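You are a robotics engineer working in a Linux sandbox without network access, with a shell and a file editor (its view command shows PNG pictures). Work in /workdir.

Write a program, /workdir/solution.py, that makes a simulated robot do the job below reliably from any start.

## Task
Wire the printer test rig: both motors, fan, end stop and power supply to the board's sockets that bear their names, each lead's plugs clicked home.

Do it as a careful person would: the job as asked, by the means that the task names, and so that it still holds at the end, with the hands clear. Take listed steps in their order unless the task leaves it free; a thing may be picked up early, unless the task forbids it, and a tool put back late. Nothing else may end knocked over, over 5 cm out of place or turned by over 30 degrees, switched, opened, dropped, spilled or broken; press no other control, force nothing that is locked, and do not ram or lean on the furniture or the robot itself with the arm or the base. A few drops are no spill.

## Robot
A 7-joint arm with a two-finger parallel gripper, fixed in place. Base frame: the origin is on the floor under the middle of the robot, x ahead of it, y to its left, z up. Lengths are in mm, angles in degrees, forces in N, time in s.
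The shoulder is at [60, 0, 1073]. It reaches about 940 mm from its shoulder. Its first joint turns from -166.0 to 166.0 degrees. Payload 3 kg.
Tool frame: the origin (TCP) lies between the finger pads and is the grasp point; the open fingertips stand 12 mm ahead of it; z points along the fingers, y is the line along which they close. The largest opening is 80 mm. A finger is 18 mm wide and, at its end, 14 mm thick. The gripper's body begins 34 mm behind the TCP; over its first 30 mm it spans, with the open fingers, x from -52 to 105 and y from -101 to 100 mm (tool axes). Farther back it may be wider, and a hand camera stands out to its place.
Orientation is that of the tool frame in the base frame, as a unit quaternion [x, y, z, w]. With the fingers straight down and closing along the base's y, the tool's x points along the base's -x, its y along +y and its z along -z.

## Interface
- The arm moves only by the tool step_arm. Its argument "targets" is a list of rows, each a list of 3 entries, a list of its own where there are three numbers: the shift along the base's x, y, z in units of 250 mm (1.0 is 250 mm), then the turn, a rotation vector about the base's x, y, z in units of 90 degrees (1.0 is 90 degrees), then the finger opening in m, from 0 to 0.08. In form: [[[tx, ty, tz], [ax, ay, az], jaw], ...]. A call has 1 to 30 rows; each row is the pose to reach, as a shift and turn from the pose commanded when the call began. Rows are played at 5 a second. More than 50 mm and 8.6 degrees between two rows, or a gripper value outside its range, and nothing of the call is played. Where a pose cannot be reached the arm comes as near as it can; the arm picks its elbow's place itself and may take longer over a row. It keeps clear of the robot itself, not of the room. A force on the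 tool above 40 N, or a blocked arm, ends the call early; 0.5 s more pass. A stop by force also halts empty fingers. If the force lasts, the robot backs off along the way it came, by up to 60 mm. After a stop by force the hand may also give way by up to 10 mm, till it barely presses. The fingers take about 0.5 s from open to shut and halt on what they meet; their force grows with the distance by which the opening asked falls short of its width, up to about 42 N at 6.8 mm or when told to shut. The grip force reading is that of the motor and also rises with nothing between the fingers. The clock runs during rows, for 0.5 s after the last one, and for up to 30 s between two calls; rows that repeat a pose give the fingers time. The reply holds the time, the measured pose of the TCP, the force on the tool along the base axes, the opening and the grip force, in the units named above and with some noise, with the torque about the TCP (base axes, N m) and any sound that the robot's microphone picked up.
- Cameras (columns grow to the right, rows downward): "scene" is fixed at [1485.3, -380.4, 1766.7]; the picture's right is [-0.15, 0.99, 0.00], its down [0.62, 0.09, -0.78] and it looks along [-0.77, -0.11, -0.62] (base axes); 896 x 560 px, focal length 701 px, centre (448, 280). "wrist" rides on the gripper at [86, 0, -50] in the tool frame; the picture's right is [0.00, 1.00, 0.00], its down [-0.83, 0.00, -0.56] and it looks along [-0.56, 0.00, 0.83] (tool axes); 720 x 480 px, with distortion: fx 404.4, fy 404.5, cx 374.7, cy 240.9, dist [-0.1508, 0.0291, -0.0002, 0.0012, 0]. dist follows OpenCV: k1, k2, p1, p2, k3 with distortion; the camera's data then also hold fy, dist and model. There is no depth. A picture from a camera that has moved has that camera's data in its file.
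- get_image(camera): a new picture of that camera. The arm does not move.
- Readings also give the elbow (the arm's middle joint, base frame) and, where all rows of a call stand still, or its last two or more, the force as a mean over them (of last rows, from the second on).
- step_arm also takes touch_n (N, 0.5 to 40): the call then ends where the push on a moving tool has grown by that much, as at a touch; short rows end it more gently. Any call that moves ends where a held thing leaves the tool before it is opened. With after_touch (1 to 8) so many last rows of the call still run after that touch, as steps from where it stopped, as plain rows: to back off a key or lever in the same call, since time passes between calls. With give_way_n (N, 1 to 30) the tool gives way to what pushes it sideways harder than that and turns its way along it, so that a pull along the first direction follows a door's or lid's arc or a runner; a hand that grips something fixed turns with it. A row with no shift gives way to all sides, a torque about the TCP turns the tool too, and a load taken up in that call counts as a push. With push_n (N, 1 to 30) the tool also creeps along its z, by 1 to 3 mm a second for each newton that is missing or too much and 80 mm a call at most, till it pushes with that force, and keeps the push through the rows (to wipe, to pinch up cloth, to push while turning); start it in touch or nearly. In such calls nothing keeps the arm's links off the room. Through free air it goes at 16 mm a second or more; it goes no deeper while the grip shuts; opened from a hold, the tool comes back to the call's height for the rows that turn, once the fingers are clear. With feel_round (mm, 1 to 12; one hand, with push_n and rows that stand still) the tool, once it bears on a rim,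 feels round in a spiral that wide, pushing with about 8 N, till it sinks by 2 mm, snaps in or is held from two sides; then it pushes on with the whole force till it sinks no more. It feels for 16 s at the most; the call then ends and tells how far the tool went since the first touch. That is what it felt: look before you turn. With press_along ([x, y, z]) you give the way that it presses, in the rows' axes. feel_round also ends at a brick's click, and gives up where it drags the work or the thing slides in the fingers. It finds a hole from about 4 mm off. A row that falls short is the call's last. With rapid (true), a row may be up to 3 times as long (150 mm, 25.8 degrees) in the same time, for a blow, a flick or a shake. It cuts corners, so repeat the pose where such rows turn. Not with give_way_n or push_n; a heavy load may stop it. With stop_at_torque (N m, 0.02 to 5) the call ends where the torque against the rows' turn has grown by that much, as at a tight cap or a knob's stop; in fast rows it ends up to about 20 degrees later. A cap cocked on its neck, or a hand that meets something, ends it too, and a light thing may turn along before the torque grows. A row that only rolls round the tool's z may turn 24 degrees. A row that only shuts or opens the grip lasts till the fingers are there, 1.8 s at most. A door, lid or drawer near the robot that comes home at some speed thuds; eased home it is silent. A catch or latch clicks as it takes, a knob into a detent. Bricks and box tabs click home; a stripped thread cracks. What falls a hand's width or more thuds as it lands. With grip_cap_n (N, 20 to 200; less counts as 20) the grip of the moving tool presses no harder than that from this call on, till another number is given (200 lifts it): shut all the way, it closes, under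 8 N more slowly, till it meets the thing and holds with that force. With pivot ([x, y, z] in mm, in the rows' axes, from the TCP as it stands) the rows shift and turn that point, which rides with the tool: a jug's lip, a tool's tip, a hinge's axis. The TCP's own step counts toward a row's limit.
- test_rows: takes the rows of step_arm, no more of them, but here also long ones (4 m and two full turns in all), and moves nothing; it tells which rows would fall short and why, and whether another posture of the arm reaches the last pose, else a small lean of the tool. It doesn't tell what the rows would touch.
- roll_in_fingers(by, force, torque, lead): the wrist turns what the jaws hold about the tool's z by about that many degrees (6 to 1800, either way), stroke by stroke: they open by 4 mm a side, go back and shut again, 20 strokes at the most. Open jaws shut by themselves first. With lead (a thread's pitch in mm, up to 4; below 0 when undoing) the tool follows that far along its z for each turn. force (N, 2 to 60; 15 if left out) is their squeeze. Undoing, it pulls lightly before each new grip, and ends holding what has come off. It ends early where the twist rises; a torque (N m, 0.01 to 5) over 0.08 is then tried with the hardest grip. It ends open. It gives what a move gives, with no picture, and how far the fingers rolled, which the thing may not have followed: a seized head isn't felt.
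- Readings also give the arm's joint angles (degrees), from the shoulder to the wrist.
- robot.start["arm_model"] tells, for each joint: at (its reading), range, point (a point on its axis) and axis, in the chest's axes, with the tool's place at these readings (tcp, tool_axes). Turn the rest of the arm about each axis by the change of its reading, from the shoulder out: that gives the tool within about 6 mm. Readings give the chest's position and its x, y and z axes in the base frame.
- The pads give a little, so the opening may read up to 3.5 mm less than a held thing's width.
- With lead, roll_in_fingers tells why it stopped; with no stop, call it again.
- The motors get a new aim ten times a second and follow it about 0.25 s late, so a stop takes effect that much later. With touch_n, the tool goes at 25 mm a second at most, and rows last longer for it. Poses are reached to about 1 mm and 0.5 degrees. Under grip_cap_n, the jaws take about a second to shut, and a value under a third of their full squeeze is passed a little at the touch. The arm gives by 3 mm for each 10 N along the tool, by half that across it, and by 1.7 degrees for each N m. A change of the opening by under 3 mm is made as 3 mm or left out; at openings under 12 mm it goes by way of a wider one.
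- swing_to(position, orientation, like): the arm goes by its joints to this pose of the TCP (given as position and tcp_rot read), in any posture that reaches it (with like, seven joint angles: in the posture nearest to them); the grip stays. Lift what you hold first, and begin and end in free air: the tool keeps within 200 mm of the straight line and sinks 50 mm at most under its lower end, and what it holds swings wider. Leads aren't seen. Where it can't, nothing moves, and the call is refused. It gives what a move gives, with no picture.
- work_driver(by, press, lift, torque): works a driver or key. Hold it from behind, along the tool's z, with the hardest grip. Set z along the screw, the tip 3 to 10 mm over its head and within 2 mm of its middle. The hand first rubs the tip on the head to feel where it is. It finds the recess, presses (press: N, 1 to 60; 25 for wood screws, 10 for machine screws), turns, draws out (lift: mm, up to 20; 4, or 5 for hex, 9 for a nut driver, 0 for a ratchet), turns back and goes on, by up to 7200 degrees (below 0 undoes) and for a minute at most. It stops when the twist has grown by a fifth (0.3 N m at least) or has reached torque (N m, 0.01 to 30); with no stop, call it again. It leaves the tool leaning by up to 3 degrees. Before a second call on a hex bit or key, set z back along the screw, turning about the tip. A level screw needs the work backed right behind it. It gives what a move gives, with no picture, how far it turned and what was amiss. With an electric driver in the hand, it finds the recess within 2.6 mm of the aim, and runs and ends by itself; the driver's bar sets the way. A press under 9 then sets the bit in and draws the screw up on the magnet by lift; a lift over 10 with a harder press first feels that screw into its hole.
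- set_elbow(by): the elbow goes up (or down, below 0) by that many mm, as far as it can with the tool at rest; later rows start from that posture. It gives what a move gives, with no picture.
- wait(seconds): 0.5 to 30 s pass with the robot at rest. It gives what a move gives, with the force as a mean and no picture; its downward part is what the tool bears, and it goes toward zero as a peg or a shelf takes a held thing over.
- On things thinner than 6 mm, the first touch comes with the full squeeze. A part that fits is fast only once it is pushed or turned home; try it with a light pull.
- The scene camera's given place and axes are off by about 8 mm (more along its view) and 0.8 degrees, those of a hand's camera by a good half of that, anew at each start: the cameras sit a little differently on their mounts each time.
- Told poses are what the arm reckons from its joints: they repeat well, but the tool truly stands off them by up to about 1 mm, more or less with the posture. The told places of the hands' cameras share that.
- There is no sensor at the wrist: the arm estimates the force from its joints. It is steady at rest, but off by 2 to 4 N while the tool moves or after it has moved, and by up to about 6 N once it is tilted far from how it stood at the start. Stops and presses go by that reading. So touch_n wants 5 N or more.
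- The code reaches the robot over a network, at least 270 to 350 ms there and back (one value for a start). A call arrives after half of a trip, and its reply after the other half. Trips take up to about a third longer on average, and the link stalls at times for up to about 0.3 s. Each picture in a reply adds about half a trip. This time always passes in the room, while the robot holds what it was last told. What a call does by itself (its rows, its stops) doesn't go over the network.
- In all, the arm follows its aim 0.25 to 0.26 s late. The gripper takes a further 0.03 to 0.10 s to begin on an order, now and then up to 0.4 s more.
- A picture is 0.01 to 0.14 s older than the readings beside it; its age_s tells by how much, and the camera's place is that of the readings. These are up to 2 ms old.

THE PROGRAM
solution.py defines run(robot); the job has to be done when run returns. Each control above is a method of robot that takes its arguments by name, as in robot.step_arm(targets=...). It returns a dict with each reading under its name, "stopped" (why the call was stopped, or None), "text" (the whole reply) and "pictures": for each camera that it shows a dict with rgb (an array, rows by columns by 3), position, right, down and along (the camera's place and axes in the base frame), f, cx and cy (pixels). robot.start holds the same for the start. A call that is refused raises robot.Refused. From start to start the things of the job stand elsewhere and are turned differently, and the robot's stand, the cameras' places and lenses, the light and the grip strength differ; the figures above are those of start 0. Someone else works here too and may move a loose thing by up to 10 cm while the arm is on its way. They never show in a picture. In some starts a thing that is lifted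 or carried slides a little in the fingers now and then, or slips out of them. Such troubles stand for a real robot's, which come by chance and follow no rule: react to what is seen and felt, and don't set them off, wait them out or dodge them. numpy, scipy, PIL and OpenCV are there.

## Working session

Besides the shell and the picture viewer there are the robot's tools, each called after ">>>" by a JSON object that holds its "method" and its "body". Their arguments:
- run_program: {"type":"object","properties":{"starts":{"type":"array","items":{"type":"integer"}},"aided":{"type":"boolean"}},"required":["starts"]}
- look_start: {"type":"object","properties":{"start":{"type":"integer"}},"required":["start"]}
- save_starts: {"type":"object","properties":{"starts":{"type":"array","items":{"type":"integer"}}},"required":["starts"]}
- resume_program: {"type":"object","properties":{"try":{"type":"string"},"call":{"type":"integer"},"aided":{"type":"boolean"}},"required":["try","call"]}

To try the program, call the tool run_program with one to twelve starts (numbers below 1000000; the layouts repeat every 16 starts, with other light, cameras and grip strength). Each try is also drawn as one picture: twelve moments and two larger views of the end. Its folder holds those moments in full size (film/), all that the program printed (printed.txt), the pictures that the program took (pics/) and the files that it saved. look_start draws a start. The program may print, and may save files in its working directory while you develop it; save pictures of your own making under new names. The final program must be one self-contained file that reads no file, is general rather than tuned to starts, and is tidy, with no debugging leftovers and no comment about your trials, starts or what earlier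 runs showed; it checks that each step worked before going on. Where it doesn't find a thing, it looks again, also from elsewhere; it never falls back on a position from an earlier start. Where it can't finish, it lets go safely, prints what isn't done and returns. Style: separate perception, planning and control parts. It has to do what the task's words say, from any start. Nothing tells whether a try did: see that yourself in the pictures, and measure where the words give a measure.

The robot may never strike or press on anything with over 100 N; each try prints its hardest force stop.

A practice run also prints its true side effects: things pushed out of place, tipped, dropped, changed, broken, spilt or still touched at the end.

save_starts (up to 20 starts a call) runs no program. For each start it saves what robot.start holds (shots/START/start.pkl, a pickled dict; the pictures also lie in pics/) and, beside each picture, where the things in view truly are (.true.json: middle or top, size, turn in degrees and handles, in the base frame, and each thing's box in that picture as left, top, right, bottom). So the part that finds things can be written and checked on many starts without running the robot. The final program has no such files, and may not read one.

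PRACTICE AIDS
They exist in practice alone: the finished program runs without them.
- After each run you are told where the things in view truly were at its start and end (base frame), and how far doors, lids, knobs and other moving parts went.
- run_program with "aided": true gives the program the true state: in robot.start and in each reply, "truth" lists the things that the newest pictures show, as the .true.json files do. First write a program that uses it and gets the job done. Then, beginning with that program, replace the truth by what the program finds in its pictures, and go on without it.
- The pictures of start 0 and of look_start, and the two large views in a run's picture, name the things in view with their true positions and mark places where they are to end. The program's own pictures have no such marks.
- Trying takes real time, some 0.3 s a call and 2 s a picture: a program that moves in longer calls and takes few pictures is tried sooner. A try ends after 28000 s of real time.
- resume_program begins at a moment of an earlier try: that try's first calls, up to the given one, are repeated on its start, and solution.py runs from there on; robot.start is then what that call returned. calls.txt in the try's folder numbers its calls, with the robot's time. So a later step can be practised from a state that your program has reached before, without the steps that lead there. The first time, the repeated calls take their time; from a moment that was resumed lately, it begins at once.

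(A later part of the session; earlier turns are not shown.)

```bash
cd /workdir; wc -l src/*; cat src/a_model.py src/c_plan.py
```

```text
  194 src/a_model.py
  211 src/b1_percept.py
  294 src/b2_plugs.py
  123 src/b3_held.py
  364 src/c_plan.py
   84 src/d_ctrl.py
  576 src/e_job.py
 1846 total
"""Wire the printer test rig: five leads, each from a socket of the board to the part of that name.

The plugs lie flat and the sockets face up.  So each plug is picked from above, stood up between the
finger pads by drawing its nose along an upright face of the rig, measured in the hand and pushed home.

Lengths are in mm and angles in degrees.  Once the rig is found, everything is in the rig's frame: the
origin on the bench under the board's middle socket, x towards the motors, y along the row, z up.
"""
import itertools
import re
from collections import Counter, namedtuple

import cv2
import numpy as np
from scipy.optimize import least_squares
from scipy.spatial.transform import Rotation

# ======================================================================================================
# Geometry
# ======================================================================================================

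X, Y, Z = np.eye(3)
norm = np.linalg.norm


def turn(axis, degrees):
    return Rotation.from_rotvec(np.asarray(axis, float) * degrees, degrees=True).as_matrix()


def turn_vector(matrix):
    return Rotation.from_matrix(matrix).as_rotvec(degrees=True)


def heading(v):
    return np.degrees(np.arctan2(v[1], v[0]))


def wrap(angle, middle=0.0):
    return (angle - middle + 180) % 360 - 180 + middle


class Pose:
    """A rigid placement: turn R, then shift p."""

    def __init__(self, R=np.eye(3), p=(0, 0, 0)):
        self.R, self.p = np.asarray(R, float), np.asarray(p, float)

    @staticmethod
    def of(six):
        return Pose(turn(six[3:6], 1), six[:3])

    def __call__(self, points):
        return np.asarray(points, float) @ self.R.T + self.p

    def __matmul__(self, other):
        return Pose(self.R @ other.R, self(other.p))

    def __add__(self, shift):
        return Pose(self.R, self.p + shift)

    @property
    def inv(self):
        return Pose(self.R.T, -self.R.T @ self.p)


DOWN = np.diag([-1.0, 1.0, -1.0])


def hand_turn(yaw, lean=0.0, roll=0.0):
    """Fingers down; a positive lean tips the hand over to its camera's side."""
    return turn(Z, yaw) @ turn(Y, -lean) @ turn(X, roll) @ DOWN


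def hand_angles(R):
    yaw, pitch, roll = Rotation.from_matrix(R @ DOWN).as_euler('ZYX', degrees=True)
    return np.array([yaw, -pitch, roll])


def box(x0, x1, y0, y1, z0, z1):
    return np.array([[x0, y0, z0], [x1, y1, z1]], float)


def corners(block):
    return np.array(list(itertools.product(*block.T)))


def skin(block, step):
    """Points all over the surface of a box."""
    axes = [np.linspace(lo, hi, int(np.ceil((hi - lo) / step)) + 1) for lo, hi in block.T]
    grid = np.stack(np.meshgrid(*axes), -1).reshape(-1, 3)
    return grid[((grid == block[0]) | (grid == block[1])).any(1)]


def box_distance(points, block):
    """Signed distance of points from a box."""
    d = np.maximum(block[0] - points, points - block[1])
    return norm(np.maximum(d, 0), axis=-1) + np.minimum(d.max(-1), 0)


# ======================================================================================================
# What the things are like
# ======================================================================================================

Socket = namedtuple('Socket', 'top height mouth colour')
Lead = namedtuple('Lead', 'name colour nose board device')

SOCKETS = {
    'board X MOTOR': Socket((0, -66, 25.2), 10.6, (6, 14), 'white'),
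    'board END STOP': Socket((0, -33, 25.2), 10.6, (7, 10), 'white'),
    'board FAN': Socket((0, 0, 25.2), 10.6, (6, 7), 'red'),
    'board Y MOTOR': Socket((0, 33, 25.2), 10.6, (6, 14), 'white'),
    'board POWER': Socket((0, 66, 25.2), 10.6, (8, 12), 'yellow'),
    'END STOP': Socket((-0.8, -128, 24), 13, (7, 10), 'white'),
    'FAN': Socket((63.2, -104, 24), 15, (6, 7), 'red'),
    'Y MOTOR': Socket((83, -38, 60), 9, (6, 14), 'white'),
    'X MOTOR': Socket((83, 42, 60), 9, (6, 14), 'white'),
    'POWER SUPPLY': Socket((19.2, 133, 50), 9, (8, 12), 'yellow'),
}
# In this order no cord comes to lie over a socket that is still to be filled.
LEADS = [
    Lead('Y motor lead', 'green', (13, 5), 'board Y MOTOR', 'Y MOTOR'),
    Lead('fan lead', 'red', (6, 5), 'board FAN', 'FAN'),
    Lead('power lead', 'yellow', (11, 7), 'board POWER', 'POWER SUPPLY'),
    Lead('X motor lead', 'blue', (13, 5), 'board X MOTOR', 'X MOTOR'),
    Lead('end stop lead', 'white', (9, 6), 'board END STOP', 'END STOP'),
]
CORD_LENGTH, CORD_THICKNESS = 240, 3.5

PARTS = {
    'plate': box(-37.5, 132.5, -170, 170, 0, 9),
    'board': box(-35, 40, -85, 85, 0, 14.6),
    'heat sinks': box(22, 36, -76, 76, 0, 22),
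    'switch board': box(-10, 10, -161, -110, 0, 11),
    'switch': box(-7, 12, -161, -146, 0, 19),
    'fan': box(79, 120, -146, -105, 0, 19),
    'right motor': box(72, 117, -59, -17, 0, 51),
    'left motor': box(72, 117, 21, 63, 0, 51),
    'supply': box(-5, 123, 102, 164, 0, 41),
}
PARTS.update({name: box(s.top[0] - 8, s.top[0] + 8, s.top[1] - 9.5, s.top[1] + 9.5, 0, s.top[2])
              for name, s in SOCKETS.items()})
LABELS = [box(-27, -14, -157, -101, 0, 9.2), box(-27, -14, 102, 164, 0, 9.2), box(55, 69, -150, -117, 0, 9.2),
          box(54, 68, -67, -9, 0, 9.2), box(54, 68, 13, 71, 0, 9.2)]
BENCH = box(-2000, 2000, -2000, 2000, -100, 0)
BEHIND_RIG = [box(175, 500, -200, 420, 0, 40), box(175, 500, -25, 75, 0, 100)]

# A plug's frame: the origin in the body's front face, x across its width, z along the nose.
PLUG_BODY = box(-8, 8, -5.5, 5.5, -20, 0)
PLUG_RELIEF = box(-3, 3, -3, 3, -26, -20)
PLUG_MIDDLE = np.array([0, 0, -10.0])
NOSE_LENGTH = 7


def nose_box(lead):
    w, t = lead.nose
    return box(-w / 2, w / 2, -t / 2, t / 2, 0, NOSE_LENGTH)


def seated(socket, flip=1):
    """The pose of a plug that is home in that socket."""
    return Pose(np.array([[0, flip, 0], [flip, 0, 0], [0, 0, -1]]), SOCKETS[socket].top)


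# The arm: the lengths between its joints, the angle that the forearm's offset makes, the last joint's middle.
UPPER_ARM, FOREARM, WRIST_OFFSET, HAND_LENGTH = 326.6, 392.8, 88, 207
FOREARM_OFFSET, TWIST_MIDDLE = 12.1, -45

# The hand, in the tool frame.
PAD = box(-9, 9, 0, 14, -11, 12)
HAND_BLOCKS = [box(-19, 19, -101, 101, -100, -35), box(-52, -19, -18, 18, -88, -50),
               box(-45, 48, -45, 45, -200, -110)]
CAMERA_OUTLINE = np.array([[103, -56], [115, -76], [94, -90], [30, -103], [77, -71], [103, -56]], float)
CAMERA_AT, CAMERA_ALONG = np.array([86, 0, -50.0]), np.array([-0.56, 0, 0.83])


def stand_angle(held):
    """By how much the nose of a plug with that pose in the tool frame points off the fingers, camera-wards."""
    return np.degrees(np.arctan2(held.R[0, 2], held.R[2, 2]))


def pad_patch(held):
    """Middle and area of the patch where the pads cover a plug with that pose in the tool frame."""
    x, z = np.meshgrid(np.arange(-8.5, 9), np.arange(-10.5, 12))
    patch = np.c_[x.ravel(), np.zeros(x.size), z.ravel()]
    patch = patch[box_distance(held.inv(patch + [0, held(PLUG_MIDDLE)[1], 0]), PLUG_BODY) <= 0]
    return (patch.mean(0) if len(patch) else np.zeros(3)), len(patch)


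def finger_blocks(opening):
    blocks = []
    for block in (PAD, box(-9, 9, 0, 20, -18, -11), box(-10, 10, 0, 26, -35, -18)):
        near = block + [0, opening / 2, 0]
        blocks += [near, np.sort(near * [1, -1, 1], axis=0)]
    return blocks


# ======================================================================================================
# Planning
# ======================================================================================================

Grasp = namedtuple('Grasp', 'pose approach opening width held cost')
Wall = namedtuple('Wall', 'point height')
Posture = namedtuple('Posture', 'azimuth stretch bend twist')

STAND_ANGLES = (25, 21, 17, 13, 9, 5)           # between the fingers and a plug that has been stood up
READY = 11                                      # how far off that angle a plug still goes in with ease
STEEPEST = 105                                  # the greatest angle from which it can be stood up
OVERSHOOT = 2                                   # makes up for the pads' give while a plug is stood up
LEAST_HOOK = 3.2                                # how far at least its nose has to reach down behind the wall
LEAST_BEND = 16                                 # with a straighter wrist the arm's last joints wind up
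MOST_CANT = (23, 33)                            # beyond it the pads jam on a plug's edges: across its width, its thickness
BODY_MARGIN = 3
APPROACH = 45                                   # the length of the straight way in to a grasp
PINCH_OPENING = 14                              # the fingers' opening round a cord
HOPELESS = 20                                   # the cost of a grasp that only serves to move a plug
ON_SUPPLY = (95, 137, 41)
# Level places within a cord's length of each socket, where the lead's other plug can wait.
PARKING = {
    'board Y MOTOR': [ON_SUPPLY], 'Y MOTOR': [(58, -195, 0)],
    'board FAN': [ON_SUPPLY], 'FAN': [(60, -225, 0)],
    'board POWER': [(50, 195, 0), ON_SUPPLY], 'POWER SUPPLY': [(48, 230, 0)],
    'board X MOTOR': [(78, -225, 0), (15, -225, 0)], 'X MOTOR': [ON_SUPPLY],
    'board END STOP': [(58, -210, 0), (0, -205, 0)], 'END STOP': [(43, -245, 0)],
}
GRASP_ANGLES = np.array(list(itertools.product(range(0, 360, 10), (-30, -20, -10, 0, 8, 16, 24, 32), range(-24, 25, 8))))
GRASP_TURNS = np.array([hand_turn(*angles) for angles in GRASP_ANGLES])


def hand_body_points():
    grow = np.array([[-BODY_MARGIN], [BODY_MARGIN]])
    rim = np.concatenate([np.linspace(a, b, 8) for a, b in zip(CAMERA_OUTLINE, CAMERA_OUTLINE[1:])])
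    camera = [np.c_[rim[:, 0] + 1, np.full(len(rim), y), rim[:, 1] + BODY_MARGIN] for y in (-15, -5, 5, 15)]
    return np.concatenate([skin(b + grow, step) for b, step in zip(HAND_BLOCKS, (9, 10, 25))] + camera)


HAND_BODY = hand_body_points()


def hand_points(opening):
    return np.concatenate([skin(b, 4.6) for b in finger_blocks(opening)] + [HAND_BODY])


def plug_points(lead):
    return np.concatenate([skin(PLUG_BODY, 5), skin(nose_box(lead), 4)])


def upright(angle, across=0):
    """The best pose in the tool frame for a plug that is held across its width (0) or its thickness (1)."""
    R = turn(Y, angle) @ turn(Z, 0 if across else 90)
    return Pose(R, [-1, 0, 8] - R @ PLUG_MIDDLE)


def winding(pose, tether):
    """How far a cord has to go round the fingers from the held plug to the place where it is fast."""
    return 0.0 if tether is None else wrap(heading(tether - pose.p) - hand_angles(pose.R)[0])


def swivel(held, degrees):
    """A held plug after a small turn by a push on its nose: it turns about a point behind the pads' patch."""
    R = turn(Y, degrees)
    centre = pad_patch(held)[0] - Z * 3
    return Pose(R, centre - R @ centre) @ held


class Swing:
    """How the hand turns a held plug about its nose, which is hooked behind a wall that looks along y."""

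    def __init__(self, lead, held, goal, wall, lean, margin):
        self.wall, self.lean, self.turns, self.tips, self.plugs = wall, lean, [], [], []
        nose = corners(nose_box(lead))[1::2]
        tip = nose[np.argmax(held(nose) @ turn(Y, stand_angle(held)) @ X)]
        start, end = stand_angle(held), goal - OVERSHOOT
        self.depth = 6.0
        for angle in np.linspace(start, end, max(2, int((start - end) / 4) + 2)):
            R = hand_turn(90, np.interp(angle - end, (0, 50), (min(lean, end + 6), lean)))
            held = swivel(held, angle - stand_angle(held))
            self.turns.append(R)
            self.plugs.append(held)
            self.tips.append(held(tip) * [1, 0, 1])
            _, ahead, above = R @ (PAD[1] * [1, 0, 1] - self.tips[-1])
            self.depth = min(self.depth, wall.height - np.ptp(held(nose) @ R[2]), above - margin if ahead < 0.5 else np.inf)
        self.depth = max(self.depth, LEAST_HOOK)
        self.last = len(self.turns) - 1

    def pose(self, step, ahead=0):
        """The hand's pose that pushes the plug on by some steps, yet stays as low as the step that it is at."""
        k = min(step + ahead, self.last)
        R = self.turns[k]
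        aside, down = R @ self.tips[k], R @ self.tips[step] + Z * self.depth
        return Pose(R, self.wall.point - [*aside[:2], down[2]])

    def step_at(self, pose):
        """How many steps the wall must have turned the plug with the hand at that pose."""
        return max(0, int((pose(self.tips)[:, 1] < self.wall.point[1] + 0.4).sum()) - 1)


class Planner:
    """Knows what stands where and what the arm reaches; works out poses and ways for the hand."""

    def __init__(self, shoulder):
        self.shoulder = shoulder
        self.plugged = set()

    # ---- room and reach

    def clearance(self, points):
        """The least distance from the points to the bench, the rig and the plugs that are in."""
        blocks = [BENCH, *PARTS.values(), *BEHIND_RIG]
        for name in self.plugged:
            blocks += [box(-5.5, 5.5, -8, 8, 0, 20) + SOCKETS[name].top, box(-3, 3, -3, 3, 20, 29) + SOCKETS[name].top]
        points = points[points[:, 2] < 130]
        if not len(points):
            return 30.0
        low, high = points.min(0) - 30, points.max(0) + 30
        near = [b for b in blocks if (b[0] < high).all() and (b[1] > low).all()]
        return min([30.0] + [box_distance(points[points[:, 2] < b[1, 2] + 30], b).min(initial=30) for b in near])

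    def yaw_middle(self, p):
        """The hand's yaw at which its last joint is in the middle of its range."""
        return heading(p - self.shoulder) - TWIST_MIDDLE

    def posture(self, pose):
        """With the elbow up: the wrist's bearing and distance from the shoulder, its bend and the last joint."""
        along = pose.R[:, 2]
        flange = pose.p - HAND_LENGTH * along - self.shoulder
        forearm, first = flange, None
        for _ in range(4):
            outward = forearm - along * (forearm @ along)
            wrist = flange - WRIST_OFFSET * outward / norm(outward)
            stretch, azimuth = norm(wrist), heading(wrist)
            d = np.clip(stretch, 100, UPPER_ARM + FOREARM - 1)
            at_wrist = np.arccos((d * d + FOREARM ** 2 - UPPER_ARM ** 2) / (2 * d * FOREARM))
            slope = np.arcsin(wrist[2] / stretch) - at_wrist - np.radians(FOREARM_OFFSET)
            forearm = np.r_[wrist[:2] / norm(wrist[:2]) * np.cos(slope), np.sin(slope)]
            bend = np.degrees(np.arccos(forearm @ along))
            first = first or Posture(azimuth, stretch, 0.0, wrap(azimuth - hand_angles(pose.R)[0], TWIST_MIDDLE))
            if bend < 12 or forearm @ outward < 0:
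                return first._replace(bend=bend * np.sign(forearm @ outward))
        twist = np.degrees(np.arctan2(outward @ pose.R[:, 1], -outward @ pose.R[:, 0]))
        return Posture(azimuth, stretch, bend, wrap(twist, TWIST_MIDDLE))

    def strain(self, pose):
        """Under 0 where the arm takes the pose with ease, over 1 where it can't."""
        _, stretch, bend, twist = self.posture(pose)
        return max((stretch - 692) / 20, (250 - stretch) / 25, (LEAST_BEND - bend) / 30, (abs(twist - TWIST_MIDDLE) - 145) / 14)

    def eased(self, pose):
        """The pose, leaning as much more as the reach asks, or as much less as keeps the wrist bent."""
        across = turn(Z, heading(pose.p - self.shoulder)) @ Y
        leaning = [Pose(turn(across, -more) @ pose.R, pose.p) for more in sorted(range(-48, 41, 4), key=abs)]
        return next((pose for pose in leaning if self.strain(pose) <= 0), None) or min(leaning, key=self.strain)

    def level(self, pose):
        """The pose with the fingers as nearly straight down as the arm takes with ease."""
        return self.eased(Pose(hand_turn(hand_angles(pose.R)[0]), pose.p))

    def plain_joints(self, pose):
        """About the joint angles for that pose with the elbow up and the shoulder not wound."""
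        azimuth, _, bend, twist = self.posture(pose)
        return [azimuth, 0, 0, 110, 0, bend, twist]

    def plug_angle(self, socket):
        """The stand angle with which a plug is best brought to that socket; it may turn out steeper."""
        def cost(angle):
            home = seated(socket) @ upright(angle).inv
            return max(0.0, self.strain(Pose(hand_turn(0, angle), home.p))) + (not self.insertions(upright(angle - READY), socket))

        return min(STAND_ANGLES, key=cost)

    def between(self, a, b, mm=45.0, degrees=8.0):
        """Poses from a (not included) to b, which keep the last joint within its range."""
        ends = [hand_angles(pose.R) for pose in (a, b)]
        for angles, pose in zip(ends, (a, b)):
            angles[0] = wrap(angles[0], self.yaw_middle(pose.p - HAND_LENGTH * pose.R[:, 2]))
        change = ends[1] - ends[0]
        swing = np.hypot(abs(change[0]) + abs(change[2]), change[1])
        n = max(1, int(np.ceil(max(norm(b.p - a.p) / mm, swing / degrees))))
        return [Pose(hand_turn(*(ends[0] + change * k / n)), a.p + (b.p - a.p) * k / n) for k in range(1, n + 1)]

    def way(self, start, goal, points, least=0.0, margin=8.0):
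        """Waypoints up, across and down, no higher than it takes to keep the points clear."""
        for z in np.arange(max(least, min(start.p[2], goal.p[2])), 300, 10):
            a, b = (pose + Z * max(0, z - pose.p[2]) for pose in (start, goal))
            if all(self.clearance(pose(points)) >= margin for pose in self.between(a, b, 15, 10)):
                return [a, b, goal]
        return [start, goal]

    def view(self, target, distance, yaw=0.0, lean=0.0):
        """The hand's pose that has the target in the middle of its picture; it leans as its reach asks."""
        turns = [hand_turn(yaw, lean + more) for more in sorted(range(-30, 41, 5), key=abs)]
        poses = [Pose(R, np.asarray(target, float) - R @ (CAMERA_AT + distance * CAMERA_ALONG)) for R in turns]
        return min(poses, key=lambda pose: max(0.0, self.strain(pose)))

    def tether(self, lead):
        """Where the lead's cord is fast, if one of its plugs is in."""
        for name in (lead.board, lead.device):
            if name in self.plugged:
                return seated(name)([0, 0, PLUG_RELIEF[0, 2]])
        return None

    # ---- picking

    def grasp(self, plug, others, socket, missed):
        """The best way to pick that plug for that socket, or None; it shuns other leads' points and missed grasps."""
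        best_angle = self.plug_angle(socket)
        narrow = 4.0 if self.insertions(upright(best_angle, 1), socket) else HOPELESS
        choices = []
        for (_, lean, roll), R in zip(GRASP_ANGLES, turn(Z, heading(-plug.R[:, 2])) @ GRASP_TURNS):
            held = Pose(R.T @ plug.R)
            across = int(np.argmax(abs(held.R[1, :2])))
            skew = np.degrees(np.arccos(min(1.0, abs(held.R[1, across]))))
            angle = stand_angle(held)
            canted = np.degrees(np.arctan2(abs(held.R[1, 1 - across]), abs(held.R[1, across])))
            if skew > 38 or canted > MOST_CANT[across] or abs(angle) > 125:
                continue
            work = 1.5 + max(0, angle - 90) / 5 if best_angle < angle < STEEPEST else HOPELESS
            if abs(angle - best_angle) < READY:
                work = 0.0
            work += sum(4 for pose in missed if norm(pose.p - plug.p) < 25 and norm(pose.R - R) < 0.4)
            choices.append((work + (skew / 12) ** 2 + abs(lean) / 30 + abs(roll) / 10 + narrow * across, R, across, skew))
        best = None
        for cost, R, across, skew in sorted(choices, key=lambda choice: choice[0]):
            if best and cost >= best.cost:
                break
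            width = 2 * PLUG_BODY[1, across]
            for spare, more in ((12, 0.0), (6, 1.0)):
                grasp = self.grasp_with(plug, R, width, width + spare + skew / 3, others)
                if grasp and (not best or cost + more + grasp.cost < best.cost):
                    best = grasp._replace(cost=cost + more + grasp.cost)
        return best

    def grasp_with(self, plug, R, width, opening, others=np.zeros((0, 3))):
        """The deepest grasp with the hand so turned; its cost is that of its flaws."""
        angle = stand_angle(Pose(R.T @ plug.R))
        sideways = R @ turn(Y, angle - 90 * np.sign(angle)) @ Z
        pose = Pose(R, plug([0, 0, -13]) - R[:, 2] * 6.3)
        if self.strain(pose) > 1:
            return None
        hand = hand_points(opening)
        for _ in range(5):
            missing = 1.0 - self.clearance(pose(hand))
            if missing < 0.05:
                break
            pose = pose + R[:, 2] * -max(0.4, missing)
        held = self.squared(pose.inv @ plug)
        area = pad_patch(held)[1]
        if missing >= 0.05 or area < 80:
            return None
        for approach in (sideways, R[:, 2]):
            if min(self.clearance((pose + approach * -back)(hand)) for back in (8, 18, 30, APPROACH)) >= 0.9:
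                between = box(-10, 10, -opening / 2 - 15, opening / 2 + 15, -25, 16)
                in_the_way = (box_distance(pose.inv(others), between) < 0).sum()
                cost = max(0, 140 - area) / 12 + 2 * max(0, self.strain(pose)) + min(8, np.sqrt(in_the_way))
                return Grasp(pose, approach, opening, width, held, cost)
        return None

    def pinch(self, stretches, leads, ends):
        """The hand's pose that pinches one of those stretches of a cord, near one of its ends and clear of the leads' points."""
        hand, found = hand_points(PINCH_OPENING), []
        between = box(-11, 11, -PINCH_OPENING / 2 - 15, PINCH_OPENING / 2 + 15, -60, 14)
        for (middle, along), side in itertools.product(stretches, (1, -1)):
            pose = self.level(Pose(hand_turn(heading(along * side)), middle))
            pose = pose + pose.R[:, 2] * -3
            for _ in range(4):
                pose = pose + pose.R[:, 2] * min(0.0, self.clearance(pose(hand)))
            depth = PAD[1, 2] - pose.inv(middle)[2]
            if abs(along[2]) > 0.8 or depth < -1 or self.clearance(pose(hand)) < -0.3 or self.strain(pose) > 1:
                continue
            inside = leads[box_distance(pose.inv(leads), between) < 0]
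            strays = (norm(np.cross(inside - middle, along), axis=1) > 5).sum()
            far = min([norm(middle - end) for end in ends], default=0)
            cost = strays / 3 + far / 40 + max(0, 5 - depth) / 2 + 2 * max(0, self.strain(pose)) + abs(hand_angles(pose.R)[0]) / 180
            found.append((cost, pose))
        return min(found, key=lambda f: f[0])[1] if found else None

    def lay_down(self, points, held, spot, cord):
        """The hand's pose that has the held plug just over a spot: nearly lying, its tail to where its cord goes."""
        flat, yaw = float(np.clip(stand_angle(held) - 90, -30, 30)), heading(cord - spot)
        choices = sorted(itertools.product(range(-150, 151, 15), range(0, 61, 5)), key=lambda c: abs(c[0]) + 2 * c[1])
        poses = [Pose(hand_turn(yaw + aside, flat + more), spot) for aside, more in choices if flat + more <= 40]
        lowered = []
        for pose in sorted(poses, key=lambda pose: max(0.0, self.strain(pose)))[:40]:
            pose = pose + (Z * 25 - pose.R @ held(PLUG_MIDDLE))
            for _ in range(6):
                pose = pose + Z * (1.5 - self.clearance(pose(points)))
            lowered.append(pose)
            if pose(held(corners(PLUG_BODY)))[:, 2].min() < spot[2] + 9:
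                return pose
        return min(lowered, key=lambda pose: pose.p[2])

    @staticmethod
    def squared(held):
        """A plug's pose in the tool frame once the pads have closed on it."""
        across = int(np.argmax(abs(held.R[1, :2])))
        axis = held.R[:, across] * np.sign(held.R[1, across])
        R = Rotation.align_vectors([Y], [axis])[0].as_matrix() @ held.R
        return Pose(R, held(PLUG_MIDDLE) * [1, 0, 1] - R @ PLUG_MIDDLE)

    # ---- standing a plug up between the pads

    def walls(self):
        """Upright faces of the rig that look to the left, over which the hand leans with a well bent wrist."""
        for name, socket in SOCKETS.items():
            if name not in self.plugged:
                yield Wall(socket.top + Y * 9.5, socket.height)
        yield Wall(np.r_[56, PARTS['supply'][1, 1:]], 30)

    def swing(self, lead, held, socket, near, margin=2.2, blocked=()):
        """The best way to stand up a plug that is near that place for that socket, or None.

        The fingertips are to pass over the wall by the margin; swings like the blocked ones come last.
        """
        hand, goal, tether = hand_points(16), self.plug_angle(socket), self.tether(lead)
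        found = []
        for wall, lean in itertools.product(self.walls(), (48, 42, 36, 31)):
            slant = stand_angle(held) - lean
            if slant > 64 or (lean == 48 and slant < 48):
                continue
            swing = Swing(lead, held, goal, wall, lean, margin)
            start = swing.pose(0) + Y * 3
            poses = [start + Z * 15, swing.pose(swing.last)] + [swing.pose(k) for k in range(0, swing.last, 3)]
            wound = abs(winding(poses[1], tether))
            if tether is not None and norm((start.p - tether)[:2]) + wound / 4 > CORD_LENGTH - 55:
                continue
            strain = max(self.strain(pose) for pose in poses)
            poses += [swing.pose(k, 3) + Z * 1.5 for k in range(0, swing.last, 3)]
            if strain > 1 or min(map(self.clearance, [(start @ held)(skin(PLUG_BODY, 5))] + [pose(hand) for pose in poses])) < 0.7:
                continue
            detour = norm((wall.point - near)[:2]) + (0 if tether is None else norm((wall.point - SOCKETS[socket].top)[:2]))
            cost = detour / 70 + max(0, slant - 45) / 5 + 6 - swing.depth + 3 * max(0, strain) + max(0, wound - 150) / 10
            cost += sum(4 + 4 * (lean >= other.lean) for other in blocked if norm(other.wall.point - wall.point) < 1)
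            found.append((cost, swing))
        return min(found, key=lambda f: f[0])[1] if found else None

    def layings(self, lead):
        """The sockets that may take the lead's first plug, each with a place for the second one to wait."""
        found, plugged = [], self.plugged
        for first, second in ((lead.board, lead.device), (lead.device, lead.board)):
            self.plugged = plugged - {second} | {first}
            if first == lead.board or self.swing(lead, upright(85) + [4, 0, -1.5], second, SOCKETS[first].top):
                found += [(first, np.array(spot, float)) for spot in PARKING[first]]
        self.plugged = plugged
        return found

    # ---- plugging in

    def insertions(self, held, socket, tether=None):
        """The hand's poses with the held plug home in the socket, the best first."""
        centred = held + Y * -held(PLUG_MIDDLE)[1]
        hand = hand_points(abs(held.R[1]) @ [16, 11, 0] + 3)
        found = []
        for flip in (1, -1):
            pose = seated(socket, flip) @ centred.inv
            room = min(self.clearance((pose + Z * up)(hand)) for up in (0, 15))
            if room > -0.7 and self.clearance(pose(HAND_BODY)) > 0.5 and self.strain(pose) <= 1:
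                cost = max(0, self.strain(pose)) + abs(hand_angles(pose.R)[0]) / 30 + abs(winding(pose, tether)) / 90
                found.append((cost, seated(socket, flip) @ held.inv))
        return [pose for _, pose in sorted(found, key=lambda f: f[0])]
```

```bash
cd /workdir; cat src/e_job.py | head -420
```

```text
class Setback(Exception):
    """A step didn't work; the job may go on with another try."""


class OutOfReach(Setback):
    """A plug can't be had where it lies."""


SEARCH = [(40, 300, 0), (40, -330, 0), (40, 0, 20), (40, -480, 0), (40, 450, 0), (140, 260, 0), (140, -300, 0)]
ABOVE_CORDS = 200                               # the fingertips pass over the wired leads from this height on
HANGING = np.array([33, 0, -205.0])             # where a lead's other plug hangs from a level hand with no yaw
DRAG = 10                                       # how far the cord draws that plug back as it is set down
TRIES = 20
FIRM = 95                                       # mm2: with less of it between the pads, a plug is picked again
GRIP, EASY_GRIP = 32, 20                        # N: holds a plug against its socket's catch; lets a stiff one swivel
# Where the nose feels for a socket's mouth, off the aim: the camera is least sure along its line of sight.
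PROBES = [(0, 0), (2, 0), (-2, 0), (4, 0), (-4, 0), (1, 1.6), (1, -1.6), (-1.5, 1.6), (-1.5, -1.6), (6, 0), (-6, 0)]
# The push (N) and the plug's tilt, try by try: the catch only takes a plug that is straight to a few degrees.
PUSHES = [(16, 0), (16, 4), (16, -4), (17, 8), (17, -8), (20, 0), (20, 5), (20, -5), (20, 12), (20, -12)]


class Job:
    def __init__(self, robot):
        self.arm = Arm(robot)
        self.shoulder = np.add(robot.start['chest position'], robot.start['arm_model']['point'][1])
        self.plan = Planner(self.shoulder)
        self.tool_from_camera = camera_pose(robot.start['pictures']['wrist']).inv @ self.arm.pose
        self.mount, self.gains = Pose(), np.ones(3)
        self.lead = LEADS[0]                    # the lead that is being wired
        self.held = None                        # the pose of its plug in the tool frame
        self.places = {}                        # where a lead's loose plug was last seen or put
        self.lane = None                        # how far to the left the first lead lay
        self.search = list(SEARCH)              # where else to look, the last place that had a lead first
        self.layings = Counter()                # how often a lead's second plug has been set down to wait
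        self.searches = 0                       # how many searches have come to nothing
        self.missed = []                        # the grasps that have failed
        self.blocked = []                       # the swings where something was in the way
        self.pops = 0                           # the plugs that were heard coming out and are accounted for

    @property
    def tether(self):
        return self.plan.tether(self.lead)

    def points(self, opening=0.0):
        """The hand and the plug in it."""
        hand = hand_points(max(self.arm.width, opening))
        return hand if self.held is None else np.concatenate([hand, self.held(plug_points(self.lead))])

    # ---- moving

    def go(self, *waypoints, mm=45.0, **options):
        poses, last = [], self.arm.aim
        for pose in waypoints:
            if norm(pose.p - last.p) + norm(pose.R - last.R) > 0.01:
                poses += self.plan.between(last, pose, mm)
            last = pose
        return self.arm.follow(poses, **options)

    def move(self, *waypoints, **options):
        if not self.go(*waypoints, **options):
            raise Setback(self.arm.hitch)

    def travel(self, goal, least=0.0, via=(), **options):
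        """Goes there over whatever stands between, or by the waypoints given; no lower than least on the way."""
        start, plan = self.arm.aim, self.plan
        points = self.points(options.get('jaw', 0))
        if not via and norm(goal.p - start.p) + norm(turn_vector(goal.R @ start.R.T)) < 50:
            self.move(*plan.way(start, goal, points, least), **options)
        else:
            way = [*via, goal] if via else plan.way(plan.level(start), plan.level(goal), points, least)
            self.move(*map(plan.level, [start, *way]), goal, **options)

    def carry(self, goal):
        """Takes the held plug there; a cord that is fast is drawn out first, lest its slack catch on the turning hand."""
        start, tether, via = self.arm.aim, self.tether, []
        if tether is not None and (norm((goal.p - start.p)[:2]) > 50 or abs(winding(goal, tether) - winding(start, tether)) > 30):
            yaw = hand_angles(goal.R)[0]
            self.move(self.plan.eased(start + Z * max(0, 125 - start.p[2])), mm=30)
            via = [Pose(hand_turn(yaw), tether + turn(Z, yaw) @ [-50, 0, 145]), goal + Z * max(0, 125 - goal.p[2])]
        self.travel(goal, via=via, mm=30)

    def carry_hanging(self, goal, spot):
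        """Lifts the whole lead by the held plug, sets its other plug down at the spot and goes on to the goal."""
        start, hanging = self.arm.aim, turn(Z, hand_angles(goal.R)[0]) @ HANGING
        low = Pose(goal.R, spot - hanging + Y * np.sign(spot[1]) * DRAG)
        crossing = self.plan.plugged and start.p[1] * low.p[1] < 0
        up, over = (Pose(pose.R, [*pose.p[:2], (ABOVE_CORDS - 20 if crossing else 100) - HANGING[2]]) for pose in (start, low))
        self.travel(self.plan.level(over), via=[up], mm=35, rest=5)
        low = low + (over.p + hanging - find_hanging(self.view(), self.lead, over.p + hanging))
        way = goal.p - low.p
        arc = [low + way * [np.sin(a), np.sin(a), 1 - np.cos(a)] for a in np.linspace(0, np.pi / 2, 14, endpoint=False)]
        self.travel(goal, via=[Pose(low.R, [*low.p[:2], low.p[2] + 50]), *arc], mm=25)
        self.places[self.lead] = spot

    def shed(self):
        """Wipes off on to the bench a lead that may have caught on the back of the hand."""
        arm, plan = self.arm, self.plan
        spot = np.array([10, np.copysign(320, arm.aim.p[1]), 40])
        tipped = plan.eased(Pose(hand_turn(90, -55), spot))
        self.travel(plan.level(Pose(tipped.R, spot + Z * 40)), ABOVE_CORDS + 60, jaw=30)
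        self.go(tipped, tipped + Y * -70, mm=20, touch_n=15)
        self.go(plan.eased(arm.aim + Z * 120), mm=30)

    def unwind(self):
        """The shoulder winds up over many moves; this sets it straight again, high above the rig."""
        arm, plan = self.arm, self.plan
        high = plan.level(Pose(DOWN, [-40, np.clip(arm.aim.p[1], -200, 200), 330]))
        joints, bearing = arm.reply['joint angles'], plan.posture(arm.aim).azimuth + heading(arm.frame.R[:, 0])
        if abs(joints[0] - bearing) > 65 or abs(joints[2]) > 75:
            self.travel(high, ABOVE_CORDS)
            arm.change_posture(plan.plain_joints(high) + np.eye(7)[0] * heading(arm.frame.R[:, 0]))

    # ---- looking

    def view(self):
        arm = self.arm
        view = View(arm.picture(), arm.frame, self.mount, self.gains)
        view.add_hand(arm.frame.inv @ view.told @ self.tool_from_camera, arm.width)
        return view

    def look(self, target, distance=260, yaw=0):
        """Three views of a place, side by side."""
        self.unwind()
        middle = self.plan.view(target, distance, yaw)
        side = middle.R[:, 1] * 75 * (np.sign(middle.R[:, 1] @ (self.arm.aim.p - middle.p)) or 1)
        poses = [self.plan.eased(pose) for pose in (middle + side, middle, middle + -side)]
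        self.travel(poses[0], ABOVE_CORDS, jaw=80)
        views = [self.view()]
        for pose in poses[1:]:
            self.go(pose)
            views.append(self.view())
        return views

    def work_in(self, frame):
        self.arm.work_in(frame)
        self.plan.shoulder = frame.inv(self.shoulder)

    def find_rig(self):
        arm = self.arm
        lookouts = [Pose(hand_turn(yaw), turn(Z, yaw) @ [reach, 0, BENCH_HEIGHT + 370])
                    for reach in (520, 420) for yaw in (0, -35, 35, -70, 70)]
        for lookout in [None] + lookouts:
            if lookout:
                self.go(lookout)
            guess = spot_rig(View(arm.picture() if lookout else arm.robot.start['pictures']['wrist']))
            if guess is None:
                continue
            self.work_in(rig_pose(*guess))
            pictures = []
            for yaw, lean, y in ((-55, 0, -20), (0, -22, 0), (55, 0, 20), (0, 15, 50), (0, 15, -50)):
                self.go(self.plan.view((35, y, 30), 270, yaw, lean), jaw=80, rest=1)
                pictures.append(arm.picture())
            survey = survey_rig(pictures, guess)
            if survey:
                frame, self.mount, self.gains = survey
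                self.work_in(frame)
                return
            self.work_in(Pose())
        raise Setback('the rig was not found')

    def find_loose(self):
        """The views that show loose plugs of the lead, and those plugs."""
        tether = self.tether
        known = [self.places[self.lead]] if self.lead in self.places else []
        around = self.search if tether is None else [tether * [1, 1, 0] + [30, y, 0] for y in (0, 130, -130)]
        for place in known + around:
            if tether is not None and norm((place - tether)[:2]) > CORD_LENGTH:
                continue
            views = self.look(place, yaw=(0, 50, -50)[self.searches % 3])
            plugs = find_plugs(views, self.lead, self.plan.plugged)
            if plugs:
                self.search.sort(key=lambda other: other is not place)
                self.places[self.lead] = plugs[0](PLUG_MIDDLE)
                self.lane = self.lane or np.mean([plug.p[1] for plug in plugs])
                self.searches = 0
                return views, plugs
        self.searches += 1
        raise OutOfReach('no loose plug was found')

    def measure(self, doubt, *others):
        """Looks how the plug sits between the pads: as expected, as one of the others or, failing that, anyhow."""
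        arm = self.arm
        if not arm.grips:
            raise Setback('the plug is not in the hand')
        view = self.view()
        seen = find_held(view, self.lead, self.held, arm.width, doubt)
        rivals = [find_held(view, self.lead, other, arm.width, doubt) for other in others]
        if stand_angle(self.held) < 45 and max(sighting.score for sighting in [seen] + rivals) < 0.48:
            guesses = [slipped(self.held, 0, 0, 0, angle - stand_angle(self.held)) for angle in (10, 50, 90)]
            rivals += [find_held(view, self.lead, guess, arm.width, (4, 16)) for guess in guesses]
        self.held = max([seen] + [rival for rival in rivals if rival.score > seen.score + 0.12], key=lambda s: s.score).pose
        return view

    # ---- taking and leaving a plug

    def pick(self, socket):
        """Picks a loose plug of the lead for that socket."""
        plan, lead = self.plan, self.lead
        views, plugs = self.find_loose()
        options = []
        for plug in plugs:
            grasp = plan.grasp(plug, leads_near(views, plug), socket, self.missed)
            free, under = free_strand(views, lead, plug) if self.tether is None else (0, None)
            # Held by the plug that lay nearer to the rig, a lead hangs without a sideways bow.
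            if grasp and (self.tether is None or grasp.cost < HOPELESS):
                options.append((grasp.cost + abs(plug.p[1]) / 8 - free / 4, grasp, plug, under))
        if not options:
            raise OutOfReach('no plug can be gripped where it lies')
        _, grasp, plug, under = min(options, key=lambda option: option[0])
        self.travel(grasp.pose + grasp.approach * -APPROACH, self.arm.aim.p[2], jaw=50)
        seen = refine_plug(views + [self.view()], lead, plug, [other(PLUG_MIDDLE) for other in plugs])
        if seen.score < 0.5:
            raise Setback('the plug has moved')
        grasp = plan.grasp_with(seen.pose, grasp.pose.R, grasp.width, grasp.opening) or grasp
        self.move(grasp.pose + grasp.approach * -20, mm=15, jaw=grasp.opening)
        self.missed.append(grasp.pose)
        self.take(grasp.pose, grasp.width, grasp.held)
        self.move(self.arm.aim + Z * 30, mm=15)
        self.measure((2, 4))
        self.missed.clear()
        if pad_patch(self.held)[1] < min(FIRM, pad_patch(grasp.held)[1] - 30):
            self.go(grasp.pose, mm=5, touch_n=8)
            self.release(8)
            raise Setback('the plug has slid in the fingers')
        if under is not None:
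            # Lifted right there, the cord is steep and the other lead slides off it.
            self.move(*(plan.level(Pose(self.arm.aim.R, under + Z * z)) for z in (100, 290)), mm=15)

    def pinch_cord(self):
        """Takes a loose lead by its cord, where neither plug can be gripped; gives the length that will hang down."""
        arm, lead = self.arm, self.lead
        place = self.places.get(lead, self.search[0])
        views = self.look(place) + self.look(place, yaw=65)
        block = box(-130, 130, -130, 130, 1.5, 160) + np.multiply(place, [1, 1, 0])
        points = {other: lead_points(views, other, block) for other in LEADS}
        ends = [plug(PLUG_RELIEF.mean(0)) for plug in find_plugs(views[:3], lead, self.plan.plugged)]
        pose = self.plan.pinch(cord_stretches(points[lead]), np.concatenate(list(points.values())), ends)
        if not pose:
            raise Setback('the cord can not be pinched where it lies')
        self.travel(pose + pose.R[:, 2] * -40, ABOVE_CORDS, jaw=PINCH_OPENING)
        self.reach(pose)
        self.shut()
        if not arm.pinches:
            raise Setback('the fingers missed the cord')
        return -HANGING[2] - min([norm(pose.p - end) for end in ends] + [100])

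    def lay_out(self, length):
        """Lifts a lead by its pinched cord, of which that length hangs down, and lays it along the free bench."""
        plan, start = self.plan, self.arm.aim
        spot = np.array([0, self.free_lane(), 0])
        up, over = (plan.level(Pose(R, [*p[:2], ABOVE_CORDS + length])) for R, p in ((start.R, start.p), (DOWN, spot)))
        self.move(plan.eased(start + Z * 60), mm=5, touch_n=14)
        self.move(up, over, mm=30, rest=5)
        arc = [spot + [0.6 * length * np.sin(a), a * 15, 20 + length * np.cos(a)] for a in np.linspace(0, np.pi / 2, 14)]
        self.move(*(plan.level(Pose(DOWN, p)) for p in arc), mm=20)
        self.places[self.lead] = spot + X * 40
        self.release(30, rise=25)
        self.shake_off()

    def free_lane(self):
        """How far to the left a lead can be put down: the first lead keeps its place, the others take that of the second."""
        return 260 if self.plan.plugged else max(260, self.lane)

    def reach(self, pose):
        """Feels its way to the pose; tells whether it got there, or nearly."""
        near = pose + pose.R[:, 2] * -3
        poses = self.plan.between(self.arm.aim, near, 5) + self.plan.between(near, pose, 1.1)
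        return self.arm.follow(poses, touch_n=8) or norm(self.arm.pose.p - pose.p) < 4.5

    def shut(self):
        """Shuts the fingers; if they run up on something, a little higher."""
        if not self.arm.follow([], jaw=0, rest=1, grip_cap_n=GRIP):
            self.arm.follow([self.arm.aim + Z], rest=2)

    def take(self, pose, width, held):
        """Shuts the fingers on a plug of that width, which is to be so held with the hand at that pose."""
        arm = self.arm
        if not self.reach(pose):
            raise Setback('something is in the way of the fingers')
        self.shut()
        if not arm.grips or abs(arm.width - width + 0.5) > 1.5:
            raise Setback('the fingers did not close squarely on the plug')
        self.held = arm.pose.inv @ pose @ held

    def release(self, spare=4.5, then=None, rise=90):
        """Lets go and draws the hand out along its fingers; then it rises, with that opening."""
        arm = self.arm
        arm.follow([Pose(arm.aim.R, arm.pose.p)])
        arm.follow([], jaw=max(arm.width, 11) + spare, rest=1)
        self.held = None
        if arm.aim.p[2] < ABOVE_CORDS:
            self.go(arm.aim + arm.aim.R[:, 2] * -25, mm=12)
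            self.go(self.plan.eased(arm.aim + Z * rise), mm=30, jaw=then)

    def grip_seated(self, socket, *angles):
        """Takes hold of the plug in that socket, at one of those stand angles if there is room for it."""
        plan = self.plan
        plan.plugged.discard(socket)
        holds = [(home, upright(angle)) for angle in (*angles, plan.plug_angle(socket))
                 for home in plan.insertions(upright(angle), socket)]
        plan.plugged.add(socket)
        if not holds:
            raise Setback('the plug can not be reached in its socket')
        home, held = holds[0]
        self.travel(home + home.R[:, 2] * -35, ABOVE_CORDS, jaw=20)
        for aside in (1.2, -1.2, None):
            if self.reach(home) or aside is None:
                break
            home = holds[0][0] + Y * aside
            self.move(home + home.R[:, 2] * -30, mm=10)
        self.take(home, 16, held)

    def unplug(self, socket, angle):
        self.grip_seated(socket, angle)
        pops = self.arm.sounds['pop']
        self.plan.plugged.discard(socket)
        self.move(self.arm.aim + Z * 25, mm=5)
        self.pops += min(1, self.arm.sounds['pop'] - pops)
        self.measure((1.5, 6))

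    def put_down(self):
        """Lays the held plug down on a free, level place."""
        arm, plan, lead, cord = self.arm, self.plan, self.lead, self.tether
        if cord is None:
            spot = np.array([20, self.free_lane(), 0])
            cord = min((spot + [x, 40, 0] for x in (120, 90, 60)),
                       key=lambda place: max(0.0, plan.strain(plan.level(Pose(DOWN, place - HANGING + Z * 100)))))
        else:
            spot = np.array(PARKING[lead.board if lead.board in plan.plugged else lead.device][0], float)
        pose = plan.lay_down(self.points(24), self.held, spot, cord)
        if self.tether is None and arm.aim.p[1] < 180:
            self.carry_hanging(pose + Z * 30, cord)
        self.carry(pose + Z * 30)
        self.go(pose, mm=5, touch_n=8)
        self.places[lead] = spot
        if self.tether is None:
            self.release(16, rise=25)
            self.shake_off()
        else:
            self.release(16)

    def shake_off(self):
        """Rocks the open hand, so that a cord slides off the ledge behind a pad; then it rises."""
        start = self.arm.aim
        yaw, low = hand_angles(start.R)[0], [*start.p[:2], max(start.p[2], 80)]
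        poses = [self.plan.eased(Pose(hand_turn(yaw, 0, roll), low)) for roll in (0, 25, -25, 0)]
        poses = [pose for pose in poses if self.plan.clearance(pose(hand_points(80))) > 5]
        self.go(*poses, self.plan.level(start + Z * 70), jaw=80)

    def let_go(self):
        """Frees the hand after a setback."""
        arm = self.arm
        if self.held is not None and (arm.grips or arm.pinches):
            if arm.pinches:
                self.held = self.held + self.held.R[:, 2] * 18
            try:
                self.move(arm.aim + Z * 15, mm=8)
                self.put_down()
                return
            except Setback as setback:
                print(f'{self.lead.name}: while putting it down, {setback}')
        if (arm.grips or arm.pinches) and arm.aim.p[2] > 110:
            self.go(self.plan.level(Pose(arm.aim.R, [*arm.aim.p[:2], 20])), mm=10, touch_n=8)
        self.release(8, 45)

    # ---- standing a plug up and plugging it in

    def stand_up(self, socket, margin):
        """Turns the plug between the pads till it points nearly along the fingers."""
        arm, plan = self.arm, self.plan
        # The first lead is taken on to the rig, lest its cord sweep over the one that lies next to it.
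        near = arm.aim.p if plan.plugged else np.array(SOCKETS[self.lead.device].top)
        flatter = slipped(self.held, 0, 0, 0, np.clip(90 - stand_angle(self.held), -12, 0))
        swings = (plan.swing(self.lead, held, socket, near, margin, self.blocked) for held in (self.held, flatter))
        swing = next(filter(None, swings), None)
        if not swing:
            raise Setback('the plug can not be stood up as it is held')
        start = swing.pose(0) + Y * 3
        if self.tether is None and (norm((start.p - arm.aim.p)[:2]) > 220 or arm.aim.p[2] > ABOVE_CORDS):
            self.carry_hanging(start + Z * 20, np.array((80, np.sign(start.p[1]) * 250, 0) if plan.plugged else ON_SUPPLY))
        self.carry(start + Z * 20)
        if not self.go(start, mm=5, touch_n=8) and norm(arm.pose.p - start.p) > 2:
            self.blocked.append(swing)
            self.move(start + Z * 25, mm=10)
            self.measure((2.5, 10))
            return
        self.blocked.clear()
        step, give, grip = 0, 3.0, GRIP
        for _ in range(swing.last // 2 + 5):
            grip = EASY_GRIP if give > 8.5 else grip
            self.move(swing.pose(step, 3) + Y * -give, mm=4, rest=1, grip_cap_n=grip)
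            step, give = max(step, swing.step_at(arm.pose)), max(0.0, arm.pose.p[1] - arm.aim.p[1])
            if step == swing.last or give > 15:
                break
        clear = Pose(arm.aim.R, arm.pose.p) + Y * 5
        self.move(clear, clear + Z * 20, mm=10, grip_cap_n=GRIP)
        before, self.held = self.held, swing.plugs[step]
        self.measure((1.5, 6), before)

    def home(self, socket):
        """The hand's pose with the held plug home in the socket."""
        homes = self.plan.insertions(self.held, socket, self.tether)
        if not homes:
            raise Setback('the plug can not go in as it is held')
        return homes[0]

    def insert(self, socket, sweep=0):
        """Takes the held plug to the socket and pushes it in; tells whether it clicked home."""
        arm = self.arm
        self.carry(self.home(socket) + Z * 20)
        if sweep:
            self.sweep(self.home(socket), X * sweep)
        mouth = find_mouth(self.measure((1, 4)), socket, Pose(), 3)
        if not self.plan.insertions(self.held, socket):
            return False
        home = self.home(socket)
        sideways = home.R[:, 1]
        if mouth is not None:
```

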